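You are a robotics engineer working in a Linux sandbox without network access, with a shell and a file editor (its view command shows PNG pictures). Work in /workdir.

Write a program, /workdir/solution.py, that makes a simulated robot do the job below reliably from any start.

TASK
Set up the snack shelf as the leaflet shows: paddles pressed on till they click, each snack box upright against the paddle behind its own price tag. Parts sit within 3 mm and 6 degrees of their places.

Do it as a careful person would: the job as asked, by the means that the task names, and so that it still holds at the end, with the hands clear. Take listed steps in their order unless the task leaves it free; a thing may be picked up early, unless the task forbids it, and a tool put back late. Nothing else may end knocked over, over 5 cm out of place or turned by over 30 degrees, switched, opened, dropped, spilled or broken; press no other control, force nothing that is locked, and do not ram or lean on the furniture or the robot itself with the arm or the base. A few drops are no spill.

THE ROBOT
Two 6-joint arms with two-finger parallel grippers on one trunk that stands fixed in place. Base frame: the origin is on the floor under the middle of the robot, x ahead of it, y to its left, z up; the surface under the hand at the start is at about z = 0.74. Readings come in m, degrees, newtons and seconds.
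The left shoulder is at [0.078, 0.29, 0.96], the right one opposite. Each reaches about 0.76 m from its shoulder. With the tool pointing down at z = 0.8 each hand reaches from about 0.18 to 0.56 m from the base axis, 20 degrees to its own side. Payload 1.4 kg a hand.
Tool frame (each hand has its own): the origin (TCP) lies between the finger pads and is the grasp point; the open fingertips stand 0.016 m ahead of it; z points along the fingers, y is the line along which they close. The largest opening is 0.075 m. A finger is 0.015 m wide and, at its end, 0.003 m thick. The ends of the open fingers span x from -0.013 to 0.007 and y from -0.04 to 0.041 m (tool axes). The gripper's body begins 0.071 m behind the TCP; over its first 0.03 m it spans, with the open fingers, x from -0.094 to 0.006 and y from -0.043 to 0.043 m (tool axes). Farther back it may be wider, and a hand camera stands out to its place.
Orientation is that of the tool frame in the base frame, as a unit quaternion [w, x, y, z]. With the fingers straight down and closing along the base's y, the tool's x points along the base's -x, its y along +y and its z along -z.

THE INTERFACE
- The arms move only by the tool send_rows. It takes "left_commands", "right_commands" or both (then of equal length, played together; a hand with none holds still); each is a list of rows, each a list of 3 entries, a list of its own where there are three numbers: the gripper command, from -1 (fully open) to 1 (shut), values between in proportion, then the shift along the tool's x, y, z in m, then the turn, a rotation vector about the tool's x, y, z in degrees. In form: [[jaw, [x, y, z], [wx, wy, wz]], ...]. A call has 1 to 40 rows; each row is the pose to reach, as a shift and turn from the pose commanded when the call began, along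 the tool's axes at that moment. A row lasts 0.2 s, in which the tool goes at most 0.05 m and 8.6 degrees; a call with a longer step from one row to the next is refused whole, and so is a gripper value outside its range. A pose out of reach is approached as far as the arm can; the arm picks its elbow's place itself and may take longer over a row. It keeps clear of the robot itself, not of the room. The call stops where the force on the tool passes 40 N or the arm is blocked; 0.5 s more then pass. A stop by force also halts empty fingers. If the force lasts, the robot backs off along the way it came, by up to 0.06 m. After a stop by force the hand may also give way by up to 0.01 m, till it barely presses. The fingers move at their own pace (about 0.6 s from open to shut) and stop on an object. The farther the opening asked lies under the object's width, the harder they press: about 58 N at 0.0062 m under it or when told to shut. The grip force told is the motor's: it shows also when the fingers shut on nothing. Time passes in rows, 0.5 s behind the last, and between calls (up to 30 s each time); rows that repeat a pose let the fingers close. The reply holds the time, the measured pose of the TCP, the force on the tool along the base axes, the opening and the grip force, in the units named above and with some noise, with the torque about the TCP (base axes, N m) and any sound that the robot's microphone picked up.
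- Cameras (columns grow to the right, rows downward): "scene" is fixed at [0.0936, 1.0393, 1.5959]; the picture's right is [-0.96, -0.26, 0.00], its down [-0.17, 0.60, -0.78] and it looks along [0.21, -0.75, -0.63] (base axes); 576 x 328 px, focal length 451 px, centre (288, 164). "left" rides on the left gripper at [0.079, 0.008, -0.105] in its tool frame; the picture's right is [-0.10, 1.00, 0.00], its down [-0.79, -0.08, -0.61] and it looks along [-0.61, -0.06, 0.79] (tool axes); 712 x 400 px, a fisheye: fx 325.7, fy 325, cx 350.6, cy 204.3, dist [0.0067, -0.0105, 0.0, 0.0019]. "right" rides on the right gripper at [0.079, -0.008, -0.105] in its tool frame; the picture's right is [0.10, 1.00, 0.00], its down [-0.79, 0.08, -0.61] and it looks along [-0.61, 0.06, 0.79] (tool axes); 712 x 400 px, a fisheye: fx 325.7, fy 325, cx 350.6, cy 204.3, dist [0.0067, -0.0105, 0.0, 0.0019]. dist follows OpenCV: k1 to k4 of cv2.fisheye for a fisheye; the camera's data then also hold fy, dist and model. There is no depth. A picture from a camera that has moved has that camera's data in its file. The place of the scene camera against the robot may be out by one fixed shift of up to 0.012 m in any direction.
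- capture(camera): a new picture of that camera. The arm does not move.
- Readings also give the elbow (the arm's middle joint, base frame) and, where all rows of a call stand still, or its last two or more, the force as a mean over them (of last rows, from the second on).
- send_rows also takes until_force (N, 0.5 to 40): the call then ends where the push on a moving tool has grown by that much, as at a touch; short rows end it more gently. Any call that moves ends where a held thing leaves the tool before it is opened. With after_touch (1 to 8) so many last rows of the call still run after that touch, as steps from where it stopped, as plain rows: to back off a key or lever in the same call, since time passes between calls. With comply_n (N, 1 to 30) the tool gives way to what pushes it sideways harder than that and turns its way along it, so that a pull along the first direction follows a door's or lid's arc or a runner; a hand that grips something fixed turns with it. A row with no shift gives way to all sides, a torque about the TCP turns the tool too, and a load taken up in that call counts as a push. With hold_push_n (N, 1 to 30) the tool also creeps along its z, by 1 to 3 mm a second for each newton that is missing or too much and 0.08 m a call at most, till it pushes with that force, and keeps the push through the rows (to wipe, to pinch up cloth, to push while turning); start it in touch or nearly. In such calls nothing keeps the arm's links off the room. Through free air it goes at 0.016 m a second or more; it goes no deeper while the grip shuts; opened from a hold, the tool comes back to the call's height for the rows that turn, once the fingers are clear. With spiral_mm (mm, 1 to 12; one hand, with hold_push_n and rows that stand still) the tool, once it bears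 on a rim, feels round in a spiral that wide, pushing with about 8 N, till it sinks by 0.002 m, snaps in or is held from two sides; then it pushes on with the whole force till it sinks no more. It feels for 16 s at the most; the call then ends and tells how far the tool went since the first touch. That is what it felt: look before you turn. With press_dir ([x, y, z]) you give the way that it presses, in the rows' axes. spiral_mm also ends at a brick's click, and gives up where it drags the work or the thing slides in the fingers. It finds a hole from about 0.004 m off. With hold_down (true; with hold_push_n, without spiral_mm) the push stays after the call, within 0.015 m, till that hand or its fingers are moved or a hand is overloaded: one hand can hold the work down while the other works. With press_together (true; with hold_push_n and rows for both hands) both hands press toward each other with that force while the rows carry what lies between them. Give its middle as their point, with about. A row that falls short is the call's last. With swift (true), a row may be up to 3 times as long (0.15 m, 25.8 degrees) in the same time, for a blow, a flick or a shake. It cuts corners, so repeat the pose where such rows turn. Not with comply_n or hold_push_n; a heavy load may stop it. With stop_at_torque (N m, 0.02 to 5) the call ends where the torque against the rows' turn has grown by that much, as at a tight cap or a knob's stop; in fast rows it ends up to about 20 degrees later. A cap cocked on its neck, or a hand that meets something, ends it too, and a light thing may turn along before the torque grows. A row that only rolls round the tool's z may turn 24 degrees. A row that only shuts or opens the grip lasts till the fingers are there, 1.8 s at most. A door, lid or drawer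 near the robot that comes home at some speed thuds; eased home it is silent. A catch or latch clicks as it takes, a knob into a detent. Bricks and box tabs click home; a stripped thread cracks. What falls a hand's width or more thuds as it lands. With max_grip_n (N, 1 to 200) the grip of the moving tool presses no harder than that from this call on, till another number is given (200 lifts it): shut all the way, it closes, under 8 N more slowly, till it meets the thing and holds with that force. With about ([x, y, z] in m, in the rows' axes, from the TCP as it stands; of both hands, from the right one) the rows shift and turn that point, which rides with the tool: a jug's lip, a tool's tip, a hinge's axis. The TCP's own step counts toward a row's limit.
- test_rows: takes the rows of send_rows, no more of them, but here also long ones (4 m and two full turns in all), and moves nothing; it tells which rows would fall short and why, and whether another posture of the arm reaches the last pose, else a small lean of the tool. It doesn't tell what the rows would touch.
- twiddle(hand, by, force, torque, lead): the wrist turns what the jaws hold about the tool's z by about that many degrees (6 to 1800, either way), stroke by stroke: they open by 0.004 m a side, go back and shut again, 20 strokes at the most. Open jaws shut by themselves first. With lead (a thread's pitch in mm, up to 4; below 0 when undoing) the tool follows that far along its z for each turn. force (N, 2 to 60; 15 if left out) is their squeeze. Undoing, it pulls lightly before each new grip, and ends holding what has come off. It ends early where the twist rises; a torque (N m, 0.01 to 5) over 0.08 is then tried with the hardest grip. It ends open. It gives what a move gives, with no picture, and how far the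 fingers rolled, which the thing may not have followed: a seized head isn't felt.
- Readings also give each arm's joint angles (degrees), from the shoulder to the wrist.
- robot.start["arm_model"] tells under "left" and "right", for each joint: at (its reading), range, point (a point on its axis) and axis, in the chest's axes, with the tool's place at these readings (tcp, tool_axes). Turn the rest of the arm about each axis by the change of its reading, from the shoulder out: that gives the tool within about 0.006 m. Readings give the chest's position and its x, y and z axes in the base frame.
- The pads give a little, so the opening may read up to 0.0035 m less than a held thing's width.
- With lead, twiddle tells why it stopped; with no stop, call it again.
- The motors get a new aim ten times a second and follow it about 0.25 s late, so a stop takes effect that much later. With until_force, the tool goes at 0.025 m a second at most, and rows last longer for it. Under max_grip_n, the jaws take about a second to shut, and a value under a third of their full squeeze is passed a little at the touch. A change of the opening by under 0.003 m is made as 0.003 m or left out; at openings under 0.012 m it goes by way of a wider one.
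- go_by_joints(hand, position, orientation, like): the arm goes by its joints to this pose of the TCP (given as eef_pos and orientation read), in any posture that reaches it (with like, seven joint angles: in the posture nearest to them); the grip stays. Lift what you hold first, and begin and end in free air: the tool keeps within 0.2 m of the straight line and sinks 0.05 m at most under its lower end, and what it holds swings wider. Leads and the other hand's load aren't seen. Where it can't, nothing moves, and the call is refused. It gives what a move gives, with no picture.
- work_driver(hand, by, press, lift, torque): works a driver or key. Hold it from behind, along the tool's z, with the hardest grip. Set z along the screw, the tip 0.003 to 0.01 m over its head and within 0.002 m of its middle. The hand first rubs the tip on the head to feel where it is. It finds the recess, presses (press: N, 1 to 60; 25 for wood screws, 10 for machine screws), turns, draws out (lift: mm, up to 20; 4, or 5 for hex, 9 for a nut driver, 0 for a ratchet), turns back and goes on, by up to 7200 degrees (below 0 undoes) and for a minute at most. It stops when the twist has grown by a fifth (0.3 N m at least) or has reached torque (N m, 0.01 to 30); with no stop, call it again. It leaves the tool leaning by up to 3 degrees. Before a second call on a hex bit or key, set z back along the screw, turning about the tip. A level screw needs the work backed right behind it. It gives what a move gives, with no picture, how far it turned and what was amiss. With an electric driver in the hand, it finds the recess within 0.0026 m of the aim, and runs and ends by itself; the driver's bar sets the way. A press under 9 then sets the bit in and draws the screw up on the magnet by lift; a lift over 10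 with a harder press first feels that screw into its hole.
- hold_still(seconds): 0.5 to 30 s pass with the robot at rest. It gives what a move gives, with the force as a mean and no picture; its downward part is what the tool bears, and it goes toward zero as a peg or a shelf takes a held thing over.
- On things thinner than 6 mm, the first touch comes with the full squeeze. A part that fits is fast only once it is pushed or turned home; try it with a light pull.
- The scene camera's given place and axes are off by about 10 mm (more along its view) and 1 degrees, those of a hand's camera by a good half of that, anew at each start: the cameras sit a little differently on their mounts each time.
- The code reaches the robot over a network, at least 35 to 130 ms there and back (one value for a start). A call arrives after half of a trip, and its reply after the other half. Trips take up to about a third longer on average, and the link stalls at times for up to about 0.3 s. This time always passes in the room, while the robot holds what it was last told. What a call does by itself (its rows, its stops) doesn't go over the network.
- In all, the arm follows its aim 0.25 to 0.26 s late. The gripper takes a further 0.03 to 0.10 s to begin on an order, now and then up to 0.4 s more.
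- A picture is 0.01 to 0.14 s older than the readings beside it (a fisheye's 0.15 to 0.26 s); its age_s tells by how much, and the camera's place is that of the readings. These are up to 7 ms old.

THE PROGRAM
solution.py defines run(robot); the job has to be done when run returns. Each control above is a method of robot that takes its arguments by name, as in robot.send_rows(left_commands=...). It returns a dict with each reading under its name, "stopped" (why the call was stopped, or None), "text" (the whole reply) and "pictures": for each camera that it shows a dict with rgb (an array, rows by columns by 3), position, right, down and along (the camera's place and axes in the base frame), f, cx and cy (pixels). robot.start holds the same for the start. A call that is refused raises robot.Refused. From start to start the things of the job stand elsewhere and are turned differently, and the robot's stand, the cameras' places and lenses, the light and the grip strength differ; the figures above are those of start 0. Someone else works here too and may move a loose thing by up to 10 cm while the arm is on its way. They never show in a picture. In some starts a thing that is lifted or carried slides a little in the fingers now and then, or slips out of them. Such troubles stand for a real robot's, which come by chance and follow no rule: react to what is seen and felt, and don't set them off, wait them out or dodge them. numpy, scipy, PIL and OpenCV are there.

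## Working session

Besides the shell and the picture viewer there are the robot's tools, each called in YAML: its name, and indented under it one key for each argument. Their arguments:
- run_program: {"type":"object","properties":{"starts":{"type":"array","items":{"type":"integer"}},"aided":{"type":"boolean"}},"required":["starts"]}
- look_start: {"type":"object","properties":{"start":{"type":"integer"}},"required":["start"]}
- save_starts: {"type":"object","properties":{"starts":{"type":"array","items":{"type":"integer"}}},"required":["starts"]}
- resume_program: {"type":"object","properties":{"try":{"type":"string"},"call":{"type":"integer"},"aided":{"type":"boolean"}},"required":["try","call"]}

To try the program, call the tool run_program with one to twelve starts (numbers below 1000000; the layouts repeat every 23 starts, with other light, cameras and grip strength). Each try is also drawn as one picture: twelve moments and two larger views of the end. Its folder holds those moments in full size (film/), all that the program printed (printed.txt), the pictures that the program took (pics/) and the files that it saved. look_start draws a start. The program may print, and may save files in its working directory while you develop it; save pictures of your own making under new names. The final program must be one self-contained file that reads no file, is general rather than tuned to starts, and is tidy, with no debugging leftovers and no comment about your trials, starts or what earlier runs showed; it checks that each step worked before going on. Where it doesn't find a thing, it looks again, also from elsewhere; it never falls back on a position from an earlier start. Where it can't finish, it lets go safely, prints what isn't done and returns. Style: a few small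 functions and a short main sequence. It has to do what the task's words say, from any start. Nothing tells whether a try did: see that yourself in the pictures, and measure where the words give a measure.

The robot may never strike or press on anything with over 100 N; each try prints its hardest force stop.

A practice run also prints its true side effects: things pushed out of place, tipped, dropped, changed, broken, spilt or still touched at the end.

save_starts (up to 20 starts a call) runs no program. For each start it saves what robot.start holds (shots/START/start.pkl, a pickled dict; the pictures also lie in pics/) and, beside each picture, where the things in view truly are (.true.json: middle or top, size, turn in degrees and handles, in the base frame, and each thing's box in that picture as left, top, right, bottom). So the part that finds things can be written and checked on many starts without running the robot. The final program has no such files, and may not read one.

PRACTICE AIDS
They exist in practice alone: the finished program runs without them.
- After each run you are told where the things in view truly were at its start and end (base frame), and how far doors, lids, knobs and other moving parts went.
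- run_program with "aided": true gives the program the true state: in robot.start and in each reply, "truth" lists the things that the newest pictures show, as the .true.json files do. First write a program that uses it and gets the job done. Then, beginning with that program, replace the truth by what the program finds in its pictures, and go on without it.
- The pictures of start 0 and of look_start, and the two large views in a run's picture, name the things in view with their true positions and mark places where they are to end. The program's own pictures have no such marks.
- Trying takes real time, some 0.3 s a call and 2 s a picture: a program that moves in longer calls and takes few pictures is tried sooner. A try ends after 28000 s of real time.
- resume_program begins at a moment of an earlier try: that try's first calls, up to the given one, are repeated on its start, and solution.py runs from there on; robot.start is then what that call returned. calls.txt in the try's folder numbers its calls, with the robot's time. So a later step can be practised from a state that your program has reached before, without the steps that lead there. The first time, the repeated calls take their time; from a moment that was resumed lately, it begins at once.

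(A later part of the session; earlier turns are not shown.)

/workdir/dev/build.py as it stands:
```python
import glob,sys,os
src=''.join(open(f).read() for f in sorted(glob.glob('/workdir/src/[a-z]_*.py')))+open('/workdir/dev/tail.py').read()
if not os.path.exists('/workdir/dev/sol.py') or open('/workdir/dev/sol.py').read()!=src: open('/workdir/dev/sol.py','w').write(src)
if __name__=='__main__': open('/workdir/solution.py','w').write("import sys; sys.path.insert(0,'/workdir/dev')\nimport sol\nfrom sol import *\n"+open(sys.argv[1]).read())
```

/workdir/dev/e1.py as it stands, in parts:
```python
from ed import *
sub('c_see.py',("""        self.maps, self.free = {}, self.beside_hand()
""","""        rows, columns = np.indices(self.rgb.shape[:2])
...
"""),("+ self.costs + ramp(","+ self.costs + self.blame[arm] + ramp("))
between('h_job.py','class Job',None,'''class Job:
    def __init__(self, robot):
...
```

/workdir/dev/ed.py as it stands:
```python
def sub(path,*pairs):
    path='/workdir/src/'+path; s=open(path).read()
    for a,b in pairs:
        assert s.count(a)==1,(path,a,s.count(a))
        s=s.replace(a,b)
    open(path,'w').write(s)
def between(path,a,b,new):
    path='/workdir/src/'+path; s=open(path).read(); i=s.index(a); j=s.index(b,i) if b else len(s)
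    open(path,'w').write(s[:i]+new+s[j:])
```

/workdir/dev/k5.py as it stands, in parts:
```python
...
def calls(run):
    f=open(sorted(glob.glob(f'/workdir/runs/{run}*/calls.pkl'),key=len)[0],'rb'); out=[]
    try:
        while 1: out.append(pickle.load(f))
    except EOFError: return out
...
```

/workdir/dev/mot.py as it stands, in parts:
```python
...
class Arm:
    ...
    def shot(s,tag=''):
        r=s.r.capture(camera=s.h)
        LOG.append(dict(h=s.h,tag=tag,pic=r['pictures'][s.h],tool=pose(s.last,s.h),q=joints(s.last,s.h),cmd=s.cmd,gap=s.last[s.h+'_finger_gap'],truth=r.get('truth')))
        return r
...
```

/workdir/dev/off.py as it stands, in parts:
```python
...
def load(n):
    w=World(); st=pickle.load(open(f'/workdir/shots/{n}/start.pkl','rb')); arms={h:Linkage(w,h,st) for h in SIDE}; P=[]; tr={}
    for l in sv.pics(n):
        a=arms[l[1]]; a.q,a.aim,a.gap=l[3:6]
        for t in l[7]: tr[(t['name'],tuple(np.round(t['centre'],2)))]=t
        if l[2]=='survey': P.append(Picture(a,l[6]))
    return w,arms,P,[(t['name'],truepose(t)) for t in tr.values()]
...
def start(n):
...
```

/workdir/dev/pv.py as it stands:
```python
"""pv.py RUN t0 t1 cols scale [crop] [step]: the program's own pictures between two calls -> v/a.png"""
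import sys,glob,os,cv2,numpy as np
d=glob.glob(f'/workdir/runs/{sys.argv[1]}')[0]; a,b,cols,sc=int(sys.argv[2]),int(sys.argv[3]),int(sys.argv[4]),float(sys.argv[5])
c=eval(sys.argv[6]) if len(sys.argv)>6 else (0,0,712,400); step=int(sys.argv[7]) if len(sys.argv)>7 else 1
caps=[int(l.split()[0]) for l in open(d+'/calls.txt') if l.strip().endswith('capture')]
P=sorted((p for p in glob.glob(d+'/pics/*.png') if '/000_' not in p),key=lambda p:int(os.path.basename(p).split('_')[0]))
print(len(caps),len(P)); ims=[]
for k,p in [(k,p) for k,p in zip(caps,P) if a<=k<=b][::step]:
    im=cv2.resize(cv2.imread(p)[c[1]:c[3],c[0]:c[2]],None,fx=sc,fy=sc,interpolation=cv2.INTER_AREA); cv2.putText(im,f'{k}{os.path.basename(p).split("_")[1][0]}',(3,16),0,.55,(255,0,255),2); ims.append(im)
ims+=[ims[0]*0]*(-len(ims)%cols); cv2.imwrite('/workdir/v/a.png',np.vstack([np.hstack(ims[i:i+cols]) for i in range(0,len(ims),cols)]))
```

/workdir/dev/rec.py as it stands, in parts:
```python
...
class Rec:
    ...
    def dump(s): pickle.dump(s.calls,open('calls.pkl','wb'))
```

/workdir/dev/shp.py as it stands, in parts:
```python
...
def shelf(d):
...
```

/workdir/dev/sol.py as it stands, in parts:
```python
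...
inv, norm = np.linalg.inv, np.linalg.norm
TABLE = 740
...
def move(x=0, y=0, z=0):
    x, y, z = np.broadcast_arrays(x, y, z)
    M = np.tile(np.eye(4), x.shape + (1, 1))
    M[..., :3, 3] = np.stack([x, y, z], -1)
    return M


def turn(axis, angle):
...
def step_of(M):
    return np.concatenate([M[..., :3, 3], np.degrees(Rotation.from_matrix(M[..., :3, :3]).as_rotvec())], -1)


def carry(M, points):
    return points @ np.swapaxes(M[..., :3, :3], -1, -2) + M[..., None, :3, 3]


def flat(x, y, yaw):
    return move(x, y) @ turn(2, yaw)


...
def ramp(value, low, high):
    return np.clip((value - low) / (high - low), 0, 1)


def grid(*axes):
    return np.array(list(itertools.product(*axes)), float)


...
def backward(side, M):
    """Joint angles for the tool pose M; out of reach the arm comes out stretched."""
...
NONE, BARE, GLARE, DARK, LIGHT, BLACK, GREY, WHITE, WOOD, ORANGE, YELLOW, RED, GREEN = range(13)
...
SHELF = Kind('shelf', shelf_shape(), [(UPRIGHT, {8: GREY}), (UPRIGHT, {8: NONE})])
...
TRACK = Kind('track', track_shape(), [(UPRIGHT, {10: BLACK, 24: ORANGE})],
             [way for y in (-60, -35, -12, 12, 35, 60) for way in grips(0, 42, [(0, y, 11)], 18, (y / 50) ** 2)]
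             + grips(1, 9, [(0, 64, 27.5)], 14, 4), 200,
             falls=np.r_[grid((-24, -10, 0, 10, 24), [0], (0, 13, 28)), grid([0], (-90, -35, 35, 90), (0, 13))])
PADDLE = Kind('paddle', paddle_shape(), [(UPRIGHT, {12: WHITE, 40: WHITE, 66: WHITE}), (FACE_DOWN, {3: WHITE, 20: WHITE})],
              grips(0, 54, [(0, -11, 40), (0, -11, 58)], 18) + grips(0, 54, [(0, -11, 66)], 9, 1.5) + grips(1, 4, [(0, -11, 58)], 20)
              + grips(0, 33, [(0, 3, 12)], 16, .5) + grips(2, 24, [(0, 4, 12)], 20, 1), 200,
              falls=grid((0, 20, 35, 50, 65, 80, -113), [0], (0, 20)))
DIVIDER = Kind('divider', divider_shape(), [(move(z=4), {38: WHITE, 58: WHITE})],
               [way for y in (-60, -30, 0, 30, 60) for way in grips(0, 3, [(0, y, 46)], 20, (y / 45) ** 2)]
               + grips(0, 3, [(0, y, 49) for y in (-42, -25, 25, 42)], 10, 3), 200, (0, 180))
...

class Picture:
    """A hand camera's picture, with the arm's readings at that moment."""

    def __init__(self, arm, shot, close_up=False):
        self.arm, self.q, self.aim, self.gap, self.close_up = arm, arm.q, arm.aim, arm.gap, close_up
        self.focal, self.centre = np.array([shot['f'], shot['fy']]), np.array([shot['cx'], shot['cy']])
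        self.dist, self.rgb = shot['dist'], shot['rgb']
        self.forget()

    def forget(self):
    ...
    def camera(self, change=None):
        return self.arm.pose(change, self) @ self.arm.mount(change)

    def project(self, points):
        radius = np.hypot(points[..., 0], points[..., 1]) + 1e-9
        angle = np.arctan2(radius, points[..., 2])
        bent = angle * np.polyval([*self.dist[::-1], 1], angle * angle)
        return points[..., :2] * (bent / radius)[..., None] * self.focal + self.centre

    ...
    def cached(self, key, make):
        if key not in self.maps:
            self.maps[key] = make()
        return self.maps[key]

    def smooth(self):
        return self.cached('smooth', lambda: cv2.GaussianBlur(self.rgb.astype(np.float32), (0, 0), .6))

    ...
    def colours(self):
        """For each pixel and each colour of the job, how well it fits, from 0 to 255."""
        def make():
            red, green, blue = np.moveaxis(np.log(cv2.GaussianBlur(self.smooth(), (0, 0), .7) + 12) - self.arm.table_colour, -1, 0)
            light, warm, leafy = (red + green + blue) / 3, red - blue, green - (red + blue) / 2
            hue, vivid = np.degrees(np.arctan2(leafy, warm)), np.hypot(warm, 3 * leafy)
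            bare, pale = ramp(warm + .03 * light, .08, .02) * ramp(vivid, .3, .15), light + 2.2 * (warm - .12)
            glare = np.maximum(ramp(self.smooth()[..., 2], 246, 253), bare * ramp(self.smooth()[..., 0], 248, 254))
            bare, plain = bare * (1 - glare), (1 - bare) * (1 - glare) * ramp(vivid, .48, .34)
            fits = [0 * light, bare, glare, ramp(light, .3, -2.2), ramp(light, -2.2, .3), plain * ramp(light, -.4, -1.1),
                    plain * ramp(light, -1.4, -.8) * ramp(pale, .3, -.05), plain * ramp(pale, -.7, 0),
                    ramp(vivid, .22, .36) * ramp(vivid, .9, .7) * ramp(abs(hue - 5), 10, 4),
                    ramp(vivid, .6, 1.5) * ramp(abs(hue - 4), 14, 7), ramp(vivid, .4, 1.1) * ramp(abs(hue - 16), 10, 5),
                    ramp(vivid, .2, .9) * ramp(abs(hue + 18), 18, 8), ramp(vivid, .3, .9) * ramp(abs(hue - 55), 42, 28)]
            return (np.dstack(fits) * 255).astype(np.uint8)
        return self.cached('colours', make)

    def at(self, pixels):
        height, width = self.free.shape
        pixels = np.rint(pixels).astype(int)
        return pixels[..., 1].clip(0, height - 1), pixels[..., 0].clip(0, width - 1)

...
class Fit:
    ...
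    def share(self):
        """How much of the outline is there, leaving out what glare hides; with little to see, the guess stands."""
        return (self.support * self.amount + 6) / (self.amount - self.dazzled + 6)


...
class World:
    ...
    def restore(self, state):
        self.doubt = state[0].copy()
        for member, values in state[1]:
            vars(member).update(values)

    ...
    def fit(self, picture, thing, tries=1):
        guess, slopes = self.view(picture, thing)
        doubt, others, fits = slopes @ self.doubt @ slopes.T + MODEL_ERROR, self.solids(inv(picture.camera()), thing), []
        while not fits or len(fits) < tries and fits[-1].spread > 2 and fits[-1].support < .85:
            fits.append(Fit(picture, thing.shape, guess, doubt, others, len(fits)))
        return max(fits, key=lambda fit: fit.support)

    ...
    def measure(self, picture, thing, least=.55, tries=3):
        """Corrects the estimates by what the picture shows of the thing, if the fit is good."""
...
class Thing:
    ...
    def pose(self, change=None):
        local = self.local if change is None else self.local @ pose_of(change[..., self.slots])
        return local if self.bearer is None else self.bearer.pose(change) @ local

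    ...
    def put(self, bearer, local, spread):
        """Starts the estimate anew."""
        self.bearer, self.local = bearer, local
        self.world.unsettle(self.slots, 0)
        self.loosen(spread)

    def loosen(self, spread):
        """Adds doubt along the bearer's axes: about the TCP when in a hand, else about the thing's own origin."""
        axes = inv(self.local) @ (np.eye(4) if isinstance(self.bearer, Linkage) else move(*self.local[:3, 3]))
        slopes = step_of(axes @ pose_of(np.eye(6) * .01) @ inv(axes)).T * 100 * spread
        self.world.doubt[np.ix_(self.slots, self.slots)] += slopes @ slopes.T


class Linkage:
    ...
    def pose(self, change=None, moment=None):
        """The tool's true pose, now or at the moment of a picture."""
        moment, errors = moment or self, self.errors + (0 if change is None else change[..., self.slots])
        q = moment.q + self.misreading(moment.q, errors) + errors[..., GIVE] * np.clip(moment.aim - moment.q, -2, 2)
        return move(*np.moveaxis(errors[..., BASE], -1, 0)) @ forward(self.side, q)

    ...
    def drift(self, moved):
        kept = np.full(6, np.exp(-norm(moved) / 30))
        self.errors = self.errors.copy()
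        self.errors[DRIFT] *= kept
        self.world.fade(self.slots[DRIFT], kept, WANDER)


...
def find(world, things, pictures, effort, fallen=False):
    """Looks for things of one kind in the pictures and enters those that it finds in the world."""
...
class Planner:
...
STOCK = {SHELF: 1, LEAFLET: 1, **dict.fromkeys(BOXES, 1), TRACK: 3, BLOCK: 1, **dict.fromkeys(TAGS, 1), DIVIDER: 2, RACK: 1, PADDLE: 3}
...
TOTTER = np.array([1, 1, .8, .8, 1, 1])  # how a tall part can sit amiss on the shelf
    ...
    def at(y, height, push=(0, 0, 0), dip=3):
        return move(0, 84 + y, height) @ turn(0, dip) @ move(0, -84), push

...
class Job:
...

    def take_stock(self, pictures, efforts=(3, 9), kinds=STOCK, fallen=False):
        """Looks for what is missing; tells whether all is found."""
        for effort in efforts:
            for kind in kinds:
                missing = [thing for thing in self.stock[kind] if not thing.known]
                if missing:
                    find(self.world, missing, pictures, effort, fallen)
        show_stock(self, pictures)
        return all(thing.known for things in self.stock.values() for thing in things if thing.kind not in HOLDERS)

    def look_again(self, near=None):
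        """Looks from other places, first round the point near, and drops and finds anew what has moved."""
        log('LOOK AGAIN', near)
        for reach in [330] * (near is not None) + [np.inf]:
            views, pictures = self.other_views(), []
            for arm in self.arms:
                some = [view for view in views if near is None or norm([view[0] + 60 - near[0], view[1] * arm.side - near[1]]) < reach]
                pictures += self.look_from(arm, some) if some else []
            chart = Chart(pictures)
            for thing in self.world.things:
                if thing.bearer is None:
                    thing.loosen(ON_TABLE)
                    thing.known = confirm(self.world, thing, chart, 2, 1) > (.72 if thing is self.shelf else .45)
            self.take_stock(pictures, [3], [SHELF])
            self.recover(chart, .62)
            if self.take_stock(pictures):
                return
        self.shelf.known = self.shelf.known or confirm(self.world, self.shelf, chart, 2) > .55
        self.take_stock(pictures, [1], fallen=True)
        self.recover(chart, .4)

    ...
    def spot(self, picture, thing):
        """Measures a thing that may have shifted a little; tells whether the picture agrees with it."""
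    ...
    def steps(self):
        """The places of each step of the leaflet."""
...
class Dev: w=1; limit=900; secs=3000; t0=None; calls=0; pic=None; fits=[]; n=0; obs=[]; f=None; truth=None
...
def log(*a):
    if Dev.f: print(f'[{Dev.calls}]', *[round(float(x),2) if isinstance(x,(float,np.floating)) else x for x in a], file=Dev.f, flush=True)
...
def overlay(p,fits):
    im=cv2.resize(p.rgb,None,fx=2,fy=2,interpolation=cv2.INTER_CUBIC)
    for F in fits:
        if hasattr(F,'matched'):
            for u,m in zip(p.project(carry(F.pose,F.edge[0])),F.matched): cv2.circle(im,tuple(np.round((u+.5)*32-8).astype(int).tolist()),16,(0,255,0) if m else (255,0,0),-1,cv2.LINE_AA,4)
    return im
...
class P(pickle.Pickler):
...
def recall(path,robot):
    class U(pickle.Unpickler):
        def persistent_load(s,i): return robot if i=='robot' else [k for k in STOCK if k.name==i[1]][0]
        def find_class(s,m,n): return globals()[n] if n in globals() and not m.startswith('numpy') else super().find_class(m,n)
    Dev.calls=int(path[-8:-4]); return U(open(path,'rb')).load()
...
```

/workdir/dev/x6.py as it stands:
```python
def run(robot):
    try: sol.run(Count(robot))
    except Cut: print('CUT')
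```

View /workdir/runs/046_start200/film.png

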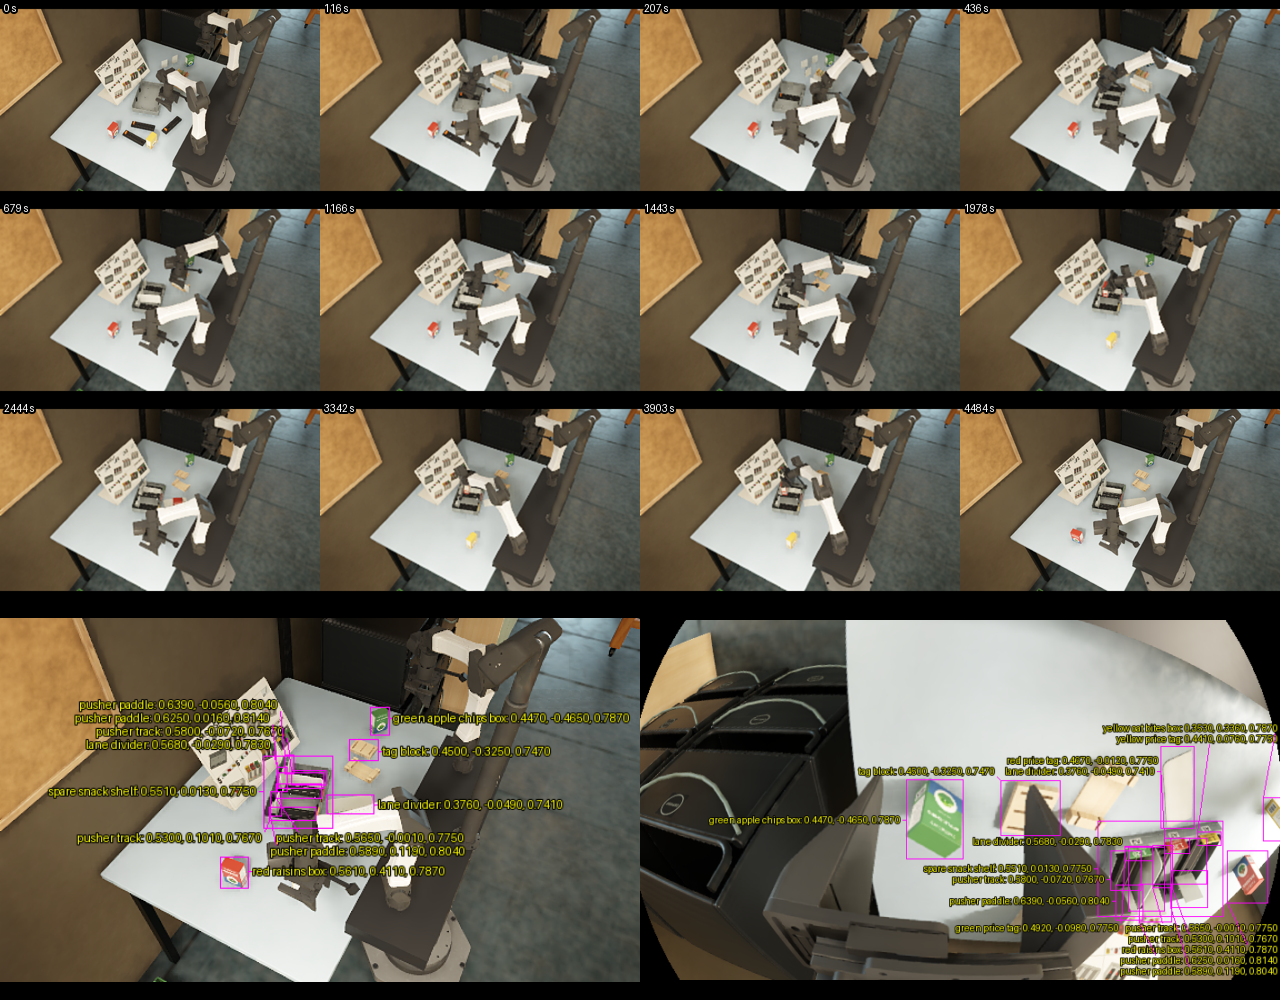

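```bash
cd /workdir; awk '{printf "%s%s", ($4=="capture"?"c":($4=="send_rows"?".":"J")), ($1%100==0?" "$1" t="$2"\n":"")}' runs/046_start200/calls.txt | head -9
```

```text
JJ..c.c.c.c.c.c.c.c.c.c..c.c.c.c.c.c.c.c.c.c.c.c...c.c..c......c...c..c.c...c.c.c.c...c..c.c...c.c.. 100 t=226.2
c....c...c..c.c...c.c..c......c...c.c.c..c.c...c.c...c...c......c.c.c.c...c.c..c.c......c.c.c...c.c. 200 t=468.4
c.....c..c.c.c......c.c.c.c.c...c.c..c...c..c.c...c..c.c......c...c.c.c..c.c.c..c.c.c.c.c.c.c.c.c.c. 300 t=704.1
c.c.c...c.c.c...c..c.c...c..c.c......c..c.c...c..c.c......c...c.c.c.c.c...c.c..c...c...c.c.c...c.c.. 400 t=956.0
c.......c..c.c...c..c.c.......c..c.c.......c..c.c.......c..c.c.....c..c.c....c..c.c....c..c.c......c 500 t=1275.8
..c.c....c..c.c....c..c.c....c..c.c....c..c.c....c..c.c.....c..c.c.......c..c.c.....c..c.c.....c..c. 600 t=1613.8
c.......c..c.c....c..c.c.....c...c.c.c...c.c.c..c...c.c.c..c.c...c..c..c....c..c....c...c..c...c...c 700 t=1903.6
..c...c...c..c...c...c..c...c..c..c.c...c..c.c...c..c...c....c...c..c...c...c..c....c..c...c...c...c 800 t=2222.8
....c..c...c...c...c.....c..c...c..c..c.c...c..c.c...c.JJ..c.c.c.c.c.c..c.c.c.c.c.c..c.c.c.c.c.c.c.c 900 t=2465.7
```

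```bash
cd /workdir; dev/py pv.py 046_start200 226 425 6 0.31 "(0,0,712,400)" 2
```

```text
502 502
```

View /workdir/v/a.png

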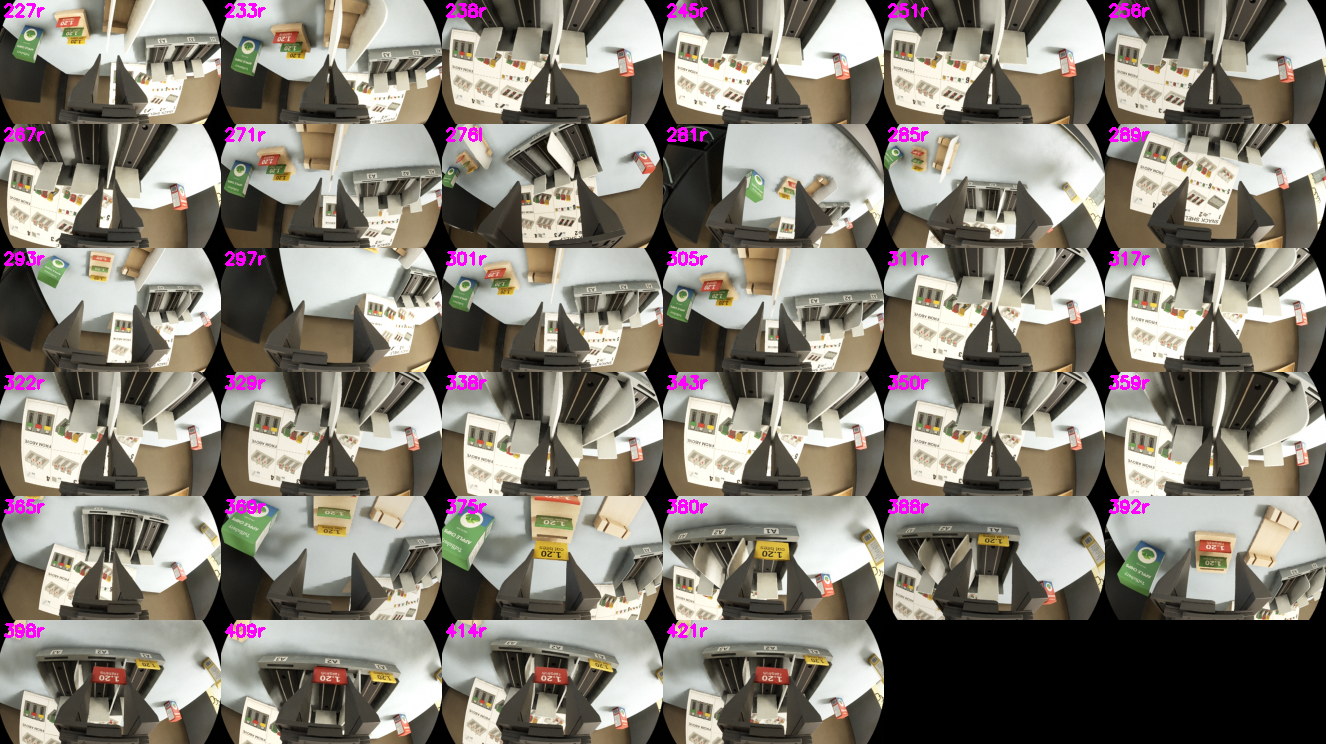

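```bash
cd /workdir; dev/py pv.py 046_start200 251 277 3 0.9 "(130,0,600,260)" 1; cp v/a.png v/b.png; dev/py pv.py 046_start200 361 400 3 0.9 "(130,0,600,260)" 2
```

```text
502 502
502 502
```

View /workdir/v/b.png

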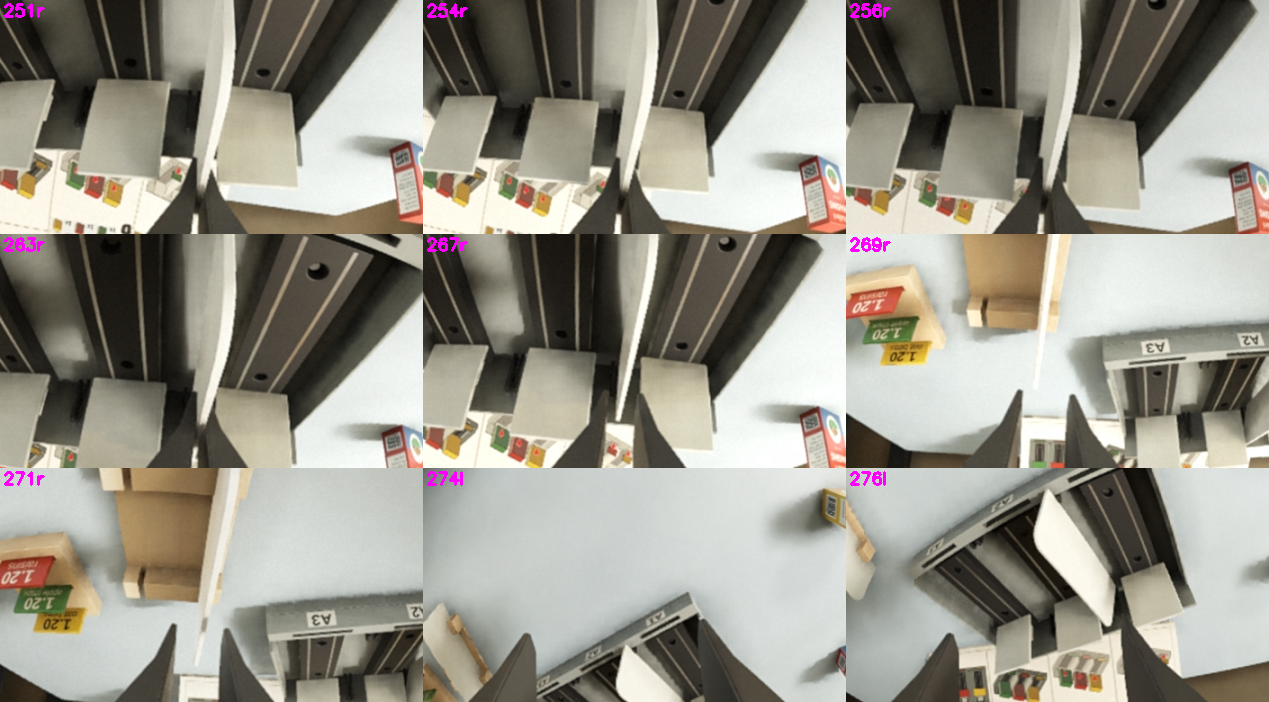

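View /workdir/v/a.png

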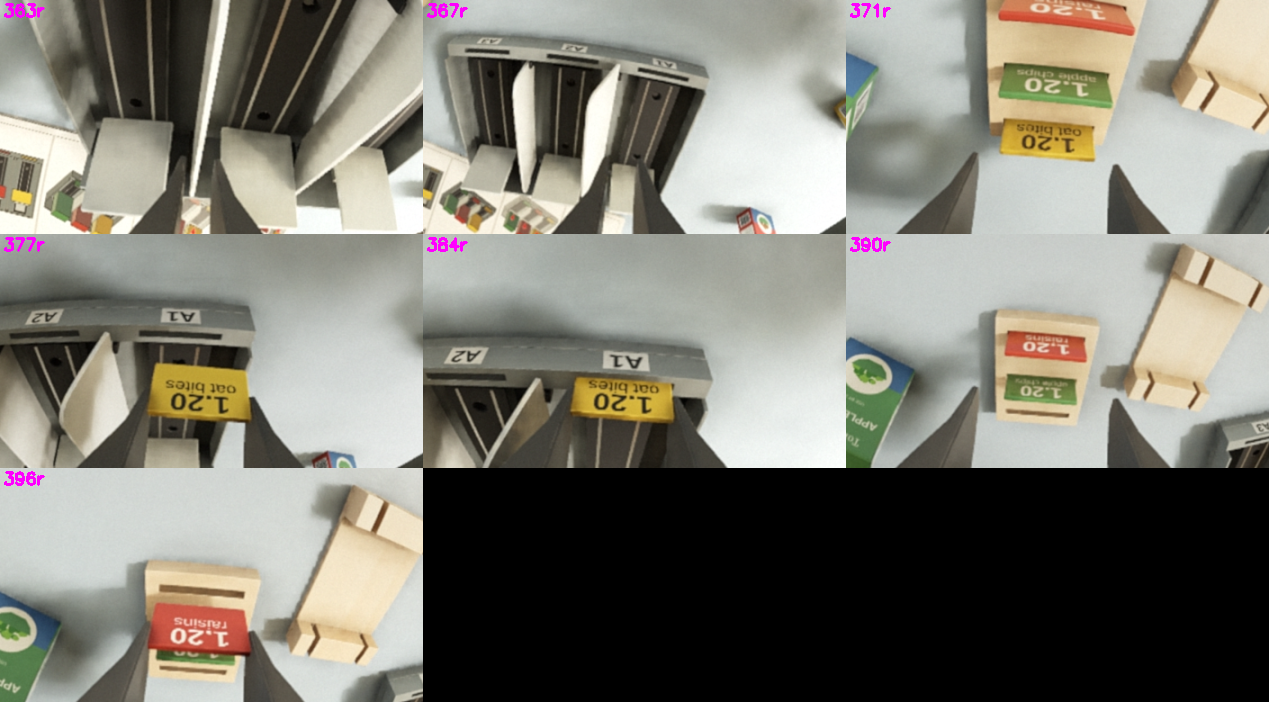

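save_starts:
  starts: [200,201]

```text
shots/200: start.pkl, pics/000_scene.true.json, pics/000_right.true.json, pics/000_left.true.json
shots/201: start.pkl, pics/000_scene.true.json, pics/000_right.true.json, pics/000_left.true.json
```

```bash
cd /workdir; cat > dev/ty.py <<'EOF'
"""offline view of a tidy run: joint angles come from the camera's place in the pictures' json"""
from off import *
import glob,os,json
class Tidy:
    Refused=Exception
    def __init__(s,run):
        s.d=d='/workdir/runs/'+run; s.n=int(d.split('start')[1])
        s.start=pickle.load(open(d+'/start.pkl' if os.path.exists(d+'/start.pkl') else f'/workdir/shots/{s.n}/start.pkl','rb'))
        caps=[int(l.split()[0]) for l in open(d+'/calls.txt') if l.strip().endswith('capture')]
        s.files=dict(zip(caps,sorted((p for p in glob.glob(d+'/pics/*.png') if '/000_' not in p),key=lambda p:int(os.path.basename(p).split('_')[0]))))
        s.job=Job(s)
    def picture(s,call,gap=75,close=False):
        p=s.files[call]; j=json.load(open(p[:-3]+'json')); arm=s.job.arms['right' in os.path.basename(p)]
        C=move(*np.array(j['position'])*1000-[0,0,TABLE]); C[:3,:3]=Rotation.from_matrix(np.c_[j['right'],j['down'],j['along']]).as_matrix()
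        q=backward(arm.side,C@inv(arm.bracket)); arm.drift(q-arm.q); arm.q=arm.aim=q; arm.gap=gap
        return Picture(arm,{**j,'rgb':cv2.imread(p)[:,:,::-1].copy()},close)
    def survey(s,full=True,upto=43):
        job=s.job; keep={}
        job.look_from=lambda a,v:[s.picture(c) for c,p in s.files.items() if c<=upto and a.name in os.path.basename(p)]
        for a in job.arms: a.resume=int
        job.look_again=int; ts=job.take_stock
        def take_stock(p): keep['p']=p; return ts(p) if full else True
        job.take_stock=take_stock; job.survey(); [vars(job).pop(k,0) for k in ("take_stock","look_from","look_again")]
        return keep['p']
EOF
dev/py build.py x6.py; cp keep/solution_046.py solution.py
cat > /tmp/t.py <<'EOF'
from ty import *
import sol,sys
T=Tidy('046_start201'); P=T.survey(False); job=T.job
job.take_stock(P,[3],[k for k in STOCK if k is not PADDLE])
print([k.name for k,ts in job.stock.items() for t in ts if not t.known], [a.table_colour for a in job.arms])
sol.Dev.f=sys.stdout
find(job.world,job.stock[PADDLE],P,3)
sol.Dev.f=None
print([(t.known,t.pose()[:3,3]) for t in job.stock[PADDLE]], job.shelf.pose()[:3,3])
ims=[]
for p in [P[10],P[11],P[17],P[18]]:
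    c=p.colours(); ims.append(np.hstack([p.rgb[:,:,::-1],c[...,[BARE,WHITE,GLARE]]]))
cv2.imwrite('/workdir/v/a.png',cv2.resize(np.vstack(ims),None,fx=.75,fy=.75,interpolation=cv2.INTER_AREA))
EOF
sleep 5; dev/py /tmp/t.py
```

```text
['paddle', 'paddle', 'paddle'] [array([5.3, 5.3, 5.2], dtype=float32), array([5.4, 5.4, 5.4], dtype=float32)]
[0]     paddle [ 604. -420.    0.] -30 0.5 0.35
[0]     paddle [ 616. -416.    0.] -80 0.44 0.38
[0]     paddle [ 610.5 -412.8    0. ] 14 0.43 0.31
[0]     paddle [ 140. -272.    0.] 90 0.33 0.29
[0]     paddle [256. 564.   0.] 80 0.32 0.32
[0]     paddle [172. 560.   0.] 90 0.31 0.29
[0]     paddle [ 604. -420.    0.] 90 0.41 0.37
[0]     paddle [280. 564.   0.] -110 0.31 0.26
[0]     paddle [ 613.  -420.2    0. ] -122 0.4 0.37
[0]     paddle [ 485.9 -210.4   -0. ] 9 0.25 0.64
[0]     paddle [172. 560.   0.] 130 0.27 0.16
[0]     paddle [ 140. -248.    0.] 90 0.27 0.23
[0]     paddle [ 663.7 -454.9   13. ] -132 0.85 0.66
[0]     paddle [ 606.1 -406.6   13. ] 48 0.79 0.48
[0]     paddle [ 609.6 -412.7   13. ] 53 0.66 0.5
[0]     paddle [ 669.  -451.4   13. ] -127 0.58 0.66
[0]     paddle [ 658.9 -457.2   13. ] -137 0.56 0.61
[0]     paddle [297.4 115.8  13. ] -150 0.34 0.55
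[0]     paddle [ 590.5 -420.    13. ] 90 0.56 0.28
[0]     paddle [392.  215.9  13. ] 91 0.32 0.5
[0]     paddle [576.7 138.   13. ] -94 0.29 0.59
[0]     paddle [ 613.  -403.3   13. ] 9 0.54 0.28
[0]     paddle [425.7 148.1  13. ] 86 0.31 0.56
[0]     paddle [194.6 576.   13. ] 89 0.26 0.38
[(True, array([ 663.7, -454.9,   13. ])), (False, array([0., 0., 0.])), (False, array([0., 0., 0.]))] [528.5 -43.3   0.1]
```

View /workdir/v/a.png

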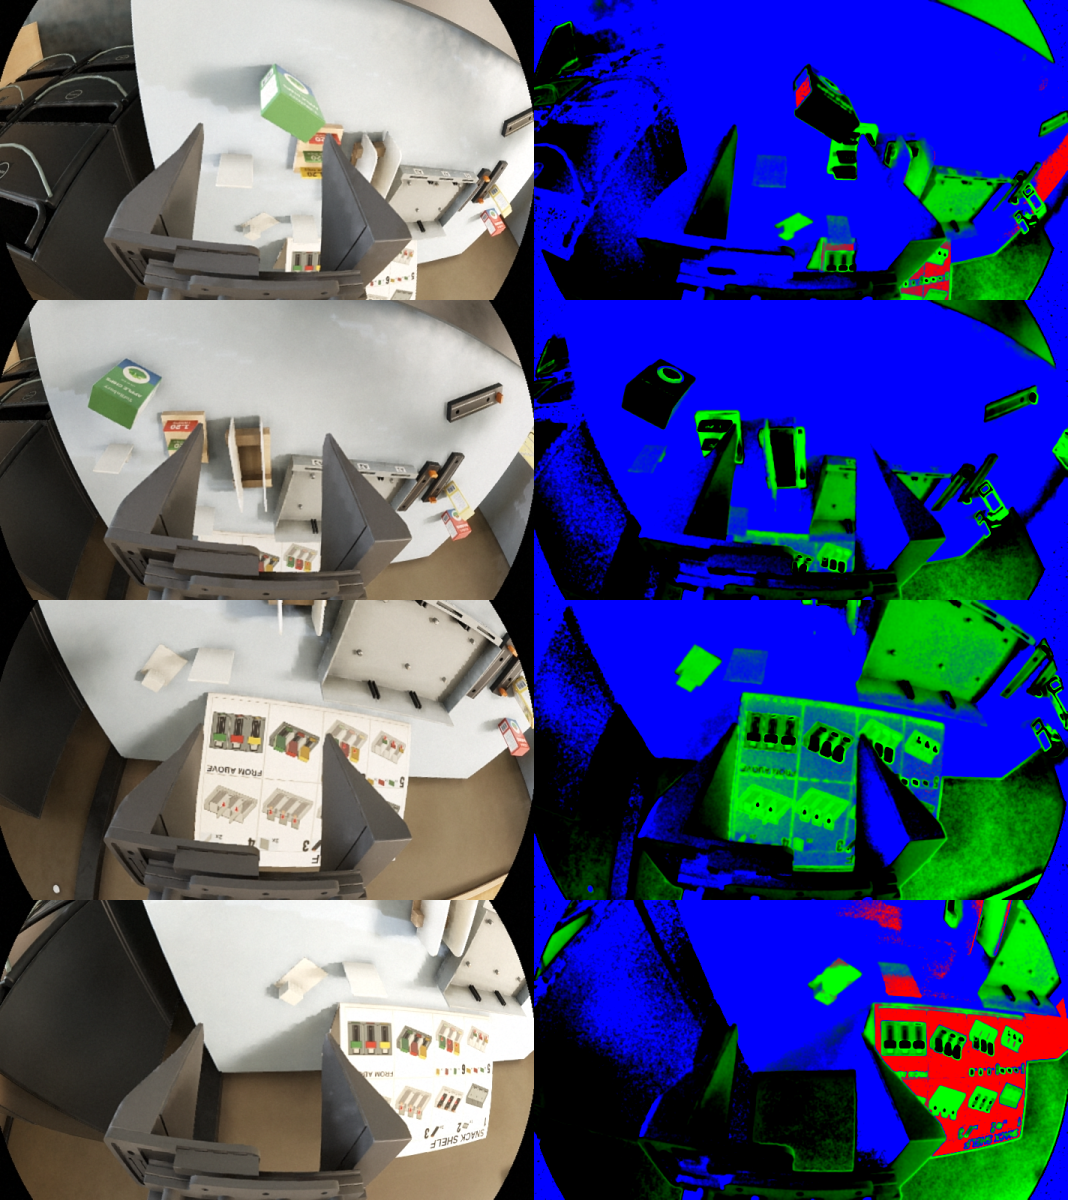

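```bash
cd /workdir; cat > /tmp/t.py <<'EOF'
from ty import *
def stats(T,P,poses):
    out=[];tab=[]
    for M in poses:
        v=[]
        for p in P:
            if p.arm.name!='right': continue
            L=np.log(cv2.GaussianBlur(p.smooth(),(0,0),.7)+12)-p.arm.table_colour; w=L[...,0]-L[...,2]+.03*L.mean(-1)
            V=inv(p.camera()); pts=carry(V@M,grid((-15,0,15),[-13],(25,40,55)))
            wh=p.at(p.project(pts)); ok=p.free[wh]&(p.smooth()[wh].max(-1)<246)
            if ok.sum()>5 and norm(pts[0])<420: v.append(np.median(w[wh][ok]))
        if v: out.append(np.median(v))
    for p in P:
        if p.arm.name!='right': continue
        L=np.log(cv2.GaussianBlur(p.smooth(),(0,0),.7)+12)-p.arm.table_colour; w=L[...,0]-L[...,2]+.03*L.mean(-1)
        wh=p.at(p.project(carry(inv(p.camera()),grid(range(250,650,8),range(-500,100,8),[0])))); ok=p.free[wh]&(p.smooth()[wh].max(-1)<246)
        tab+=list(w[wh][ok])
    return np.round(np.array(out)*1000).astype(int),np.round(np.percentile(tab,[10,25,40,55])*1000).astype(int)
for d in sorted(glob.glob('/workdir/runs/03[3-6]_*')+glob.glob('/workdir/runs/042_*')):
    run=d.split('/')[-1]; T=Tidy(run); ck=sorted(glob.glob(d+'/c0*.pkl'))[0]; T.job,=recall(ck,T)
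    P=[T.picture(c) for c in T.files if c<=43]
    print(run,*stats(T,P,[t.pose() for t in T.job.stock[PADDLE] if t.known and t.pose()[2,2]>.9]),flush=True)
T=Tidy('046_start201'); P=T.survey(False); G=T.job.shelf.pose()@inv(flat(539,-48,-92))
print(201,*stats(T,P,[G@flat(617,-347,-93),G@flat(454,-493,-89)]))
EOF
dev/py /tmp/t.py
```

```text
033_start27 [77 92] [-14  -6  13  77]
033_start31 [ 66 103] [-20  -5   9  58]
033_start33 [97 85] [-21 -12  -4  10]
033_start37 [105  97  71] [-21  -8   9  38]
033_start39 [77 77 92] [-14  -5   1  16]
033_start40 [98 82] [-15  -4   7  63]
033_start42 [80 71] [-19 -10  10  74]
034_start43 [54 47] [-19 -11  -4  22]
034_start44 [129] [-13  -3  17  70]
034_start45 [93 78] [-23  -3  11  62]
034_start55 [93] [-14  -5   5  63]
034_start57 [ 93 121 117] [-18  -2  21  73]
034_start58 [117 113] [-18  -1  11  69]
034_start64 [69] [-14  -8  -3   7]
035_start32 [121] [-12  -4  15  72]
035_start34 [75 66 80] [-19  -3   7  33]
035_start41 [] [17 33 52 73]
035_start44 [125] [-13  -3  17  70]
035_start45 [95 78] [-23  -4  11  62]
035_start58 [116 115] [-18  -1  11  69]
035_start64 [70] [-14  -8  -3   6]
036_start46 [75 63] [-14  -6   3  43]
036_start47 [91 88 76] [-23  -4   6  14]
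036_start49 [ 86 100 100] [-11   1  19  78]
036_start51 [95 92 81] [-35 -22   6  57]
036_start52 [109  84  60] [-13  -6  12  63]
036_start53 [105] [-25  -5   9  35]
036_start61 [66] [-18  -8   2  18]
042_start101 [125] [-14   0  21  81]
042_start103 [93 88 64] [-14   1  19  66]
042_start104 [77 50] [-17  -9   4  55]
042_start74 [92 76 73] [-18  -8  15  73]
042_start80 [75 39 40] [-6  9 27 69]
042_start97 [85 95] [-32 -18   9  61]
201 [35 27] [-15  -4   4  24]
```

```bash
cd /workdir; cat > /tmp/e.py <<'EOF'
from ed import *
sub('c_see.py',
("""        self.dist, self.rgb = shot['dist'], shot['rgb']
""","""        self.dist, self.rgb, self.warmth = shot['dist'], shot['rgb'], WARM
"""),
("class Picture:\n","WARM, WAN = .08, .035  # by how much white parts are warmer in colour than the table: as a rule, and in a cold light\n\n\nclass Picture:\n"),
("bare, pale = ramp(warm + .03 * light, .08, .02) * ramp(vivid, .3, .15)","bare, pale = ramp(warm + .03 * light, self.warmth, self.warmth / 4) * ramp(vivid, .3, .15)"),
("return self.cached('colours', make)","return self.cached(('colours', self.warmth), make)"))
sub('h_job.py',
("def take_stock(self, pictures, efforts=(3, 9), kinds=STOCK, fallen=False):","def take_stock(self, pictures, rounds=((3, WARM), (3, WAN), (9, WARM)), kinds=STOCK, fallen=False):"),
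("""        for effort in efforts:
""","""        for effort, warmth in rounds:
            for picture in pictures:
                picture.warmth = warmth
"""),
("self.take_stock(pictures, [3], [SHELF])","self.take_stock(pictures, [(3, WARM)], [SHELF])"),
("self.take_stock(pictures, [1], fallen=True)","self.take_stock(pictures, [(1, WARM), (1, WAN)], fallen=True)"))
EOF
dev/py /tmp/e.py; dev/py build.py x6.py; cp keep/solution_046.py solution.py
cat > /tmp/t.py <<'EOF'
from ty import *
import sol,sys
T=Tidy('046_start201'); P=T.survey(False); job=T.job
job.take_stock(P,[(3,WARM)])
G=job.shelf.pose()@inv(flat(539,-48,-92)); print([carry(G,np.array([p])) for p in [(617,-347,0),(454,-493,0)]])
for p in P: p.warmth=WAN
sol.Dev.f=sys.stdout
find(job.world,[t for t in job.stock[PADDLE] if not t.known],P,3)
sol.Dev.f=None
print([(t.known,t.pose()[:3,3]) for t in job.stock[PADDLE]], job.shelf.pose()[:3,3])
ims=[]
for p in [P[10],P[11],P[17],P[18]]:
    c=p.colours(); ims.append(np.hstack([p.rgb[:,:,::-1],c[...,[BARE,WHITE,GLARE]]]))
cv2.imwrite('/workdir/v/a.png',cv2.resize(np.vstack(ims),None,fx=.5,fy=.5,interpolation=cv2.INTER_AREA))
EOF
dev/py /tmp/t.py
```

```text
[array([[ 610.9, -341.1,   -1.1]]), array([[ 450.1, -489.5,   -1.4]])]
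[0]     paddle [ 610.8 -340.2    0. ] -92 0.71 0.81
[0]     paddle [ 450.7 -489.6    0. ] -87 0.57 0.83
[0]     paddle [ 589.6 -339.7   -0. ] 88 0.61 0.62
[0]     paddle [ 429.4 -490.3    0. ] 93 0.43 0.61
[0]     paddle [ 604. -344.    0.] -130 0.48 0.31
[0]     paddle [ 604. -336.    0.] -50 0.47 0.28
[0]     paddle [ 140. -272.    0.] 90 0.34 0.28
[0]     paddle [336. 568.   0.] 80 0.29 0.36
[0]     paddle [252. 564.   0.] 90 0.29 0.34
[0]     paddle [ 591.1 -337.5   13. ] 80 0.61 0.37
[0]     paddle [ 591.5 -350.8   13. ] 120 0.49 0.3
[0]     paddle [ 595.9 -323.3   13. ] 40 0.48 0.31
[0]     paddle [390.5 220.   13. ] 90 0.31 0.47
[0]     paddle [297.3 115.9  13. ] -150 0.29 0.55
[0]     paddle [ 603.2 -363.2   13. ] 160 0.39 0.29
[0]     paddle [ 435.1 -485.5   13. ] 80 0.28 0.32
[0]     paddle [425.5 162.1  13. ] 90 0.3 0.55
[0]     paddle [616.8 323.2  13. ] 110 0.26 0.28
[(True, array([ 664.3, -454.7,   13. ])), (True, array([ 610.9, -340.2,   -0. ])), (True, array([ 451., -489.,    0.]))] [528.6 -42.9   0.1]
```

```bash
cd /workdir; cat > /tmp/t.py <<'EOF'
from ty import *
import sol,sys
T=Tidy('046_start200'); P=T.survey(True); job=T.job; S=job.steps()
for goals in S[:3]:
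    for g,t in zip(goals,job.stock[goals[0].kind]): t.put(g.bearer,g.local,np.ones(6)*.35); t.known=True; t.latched=g.kind is PADDLE
D=job.stock[DIVIDER]
for c in 221,225:
    if c in T.files: job.spot(T.picture(c,75,True),job.shelf)
sol.Dev.f=open('/dev/null','w'); sol.P(open('/tmp/c0200.pkl','wb')).dump((job,)) if 0 else None; sol.Dev.f=None
state=job.world.state(); ims=[]
for c,who in (267,0),(363,0),(363,1),(365,0),(365,1),(367,0),(367,1):
    job.world.restore(state); D[1].known=c>300
    p=T.picture(c,14,True); job.spot(p,job.shelf); job.spot(p,job.shelf)
    for t in job.stock[TRACK]+job.stock[PADDLE]: job.world.measure(p,t,.75,1)
    t=D[who]; f0=job.world.fit(p,t); s1=job.world.state(); b=t.local
    print(c,who,'plain %.2f n%d'%(f0.share(),f0.amount),end=' | ')
    ok=job.spot(p,t); print(ok,step_of(inv(b)@t.local),end=' | ')
    job.world.restore(s1); t.loosen(TOTTER*6+.5); f=job.world.fit(p,t,3); print('wide %.2f n%d s%.1f'%(f.share(),f.amount,f.surprise),step_of(inv(f0.pose)@f.pose),end=' | ')
    job.world.restore(s1); t.put(job.shelf,b@move(0,84-10,0)@turn(0,-6)@move(0,-84),np.array([2,3,1,1,3,1.5])); g=job.world.fit(p,t,3); print('rail %.2f n%d'%(g.share(),g.amount),step_of(inv(f0.pose)@g.pose))
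    if who==0 and c!=363: ims.append(np.hstack([sol.overlay(p,[x])[0:560,400:1060,::-1] for x in (f0,g)]))
cv2.imwrite('/workdir/v/a.png',cv2.resize(np.vstack(ims),None,fx=.75,fy=.75,interpolation=cv2.INTER_AREA))
EOF
dev/py /tmp/t.py
```

```text
267 0 plain 0.67 n71 | True [-0.   0.   0.   0.   0.   0.2] | wide 0.73 n42 s2.7 [ 6.   5.3  4.3 -9.9 -8.3  2.4] | rail 0.94 n80 [-1.7 -9.2  9.  -5.5 -0.2  0.8]
363 0 plain 0.50 n107 | True [0. 0. 0. 0. 0. 0.] | wide 0.71 n38 s1.4 [ 4.2  3.1 -1.2 -5.   4.1 -0.5] | rail 0.95 n105 [ -3.5 -11.3   8.6  -6.3  18.4   0.3]
363 1 plain 1.00 n82 | True [-0.1 -0.   0.   0.1 -0.2  0.1] | wide 0.91 n57 s0.3 [-0.  -0.4 -0.2  1.4 -0.  -0. ] | rail 0.92 n80 [ 0.4 -9.3  8.8 -5.6  0.7  0.2]
365 0 plain 0.53 n62 | True [0. 0. 0. 0. 0. 0.] | wide 0.70 n37 s1.8 [ 9.7  4.  -0.5 -2.9  4.9  0.3] | rail 0.88 n67 [ -2.3 -11.    8.6  -5.8  18.6   0.5]
365 1 plain 0.99 n61 | True [-0.  -0.  -0.   0.  -0.2  0. ] | wide 0.98 n48 s0.2 [ 0.1 -0.1  0.   1.2 -0.1 -0. ] | rail 0.93 n63 [  0.6 -10.2   8.7  -5.9   0.1   0.4]
367 0 plain 0.57 n38 | True [-0.1 -0.   0.   0.  -0.1 -0. ] | wide 0.84 n18 s0.7 [-2.5 -0.5  0.   0.7 -3.2 -1. ] | rail 0.81 n41 [-5.4 -9.6  8.9 -6.  -0.4  0.7]
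367 1 plain 0.98 n60 | True [-0.1  0.   0.  -0.   0.4 -0.1] | wide 1.00 n31 s0.1 [ 0.4  0.3  0.2  0.  -0.2 -0.1] | rail 0.86 n69 [ -2.8 -11.8   8.4  -5.   -0.3  -1.6]
```

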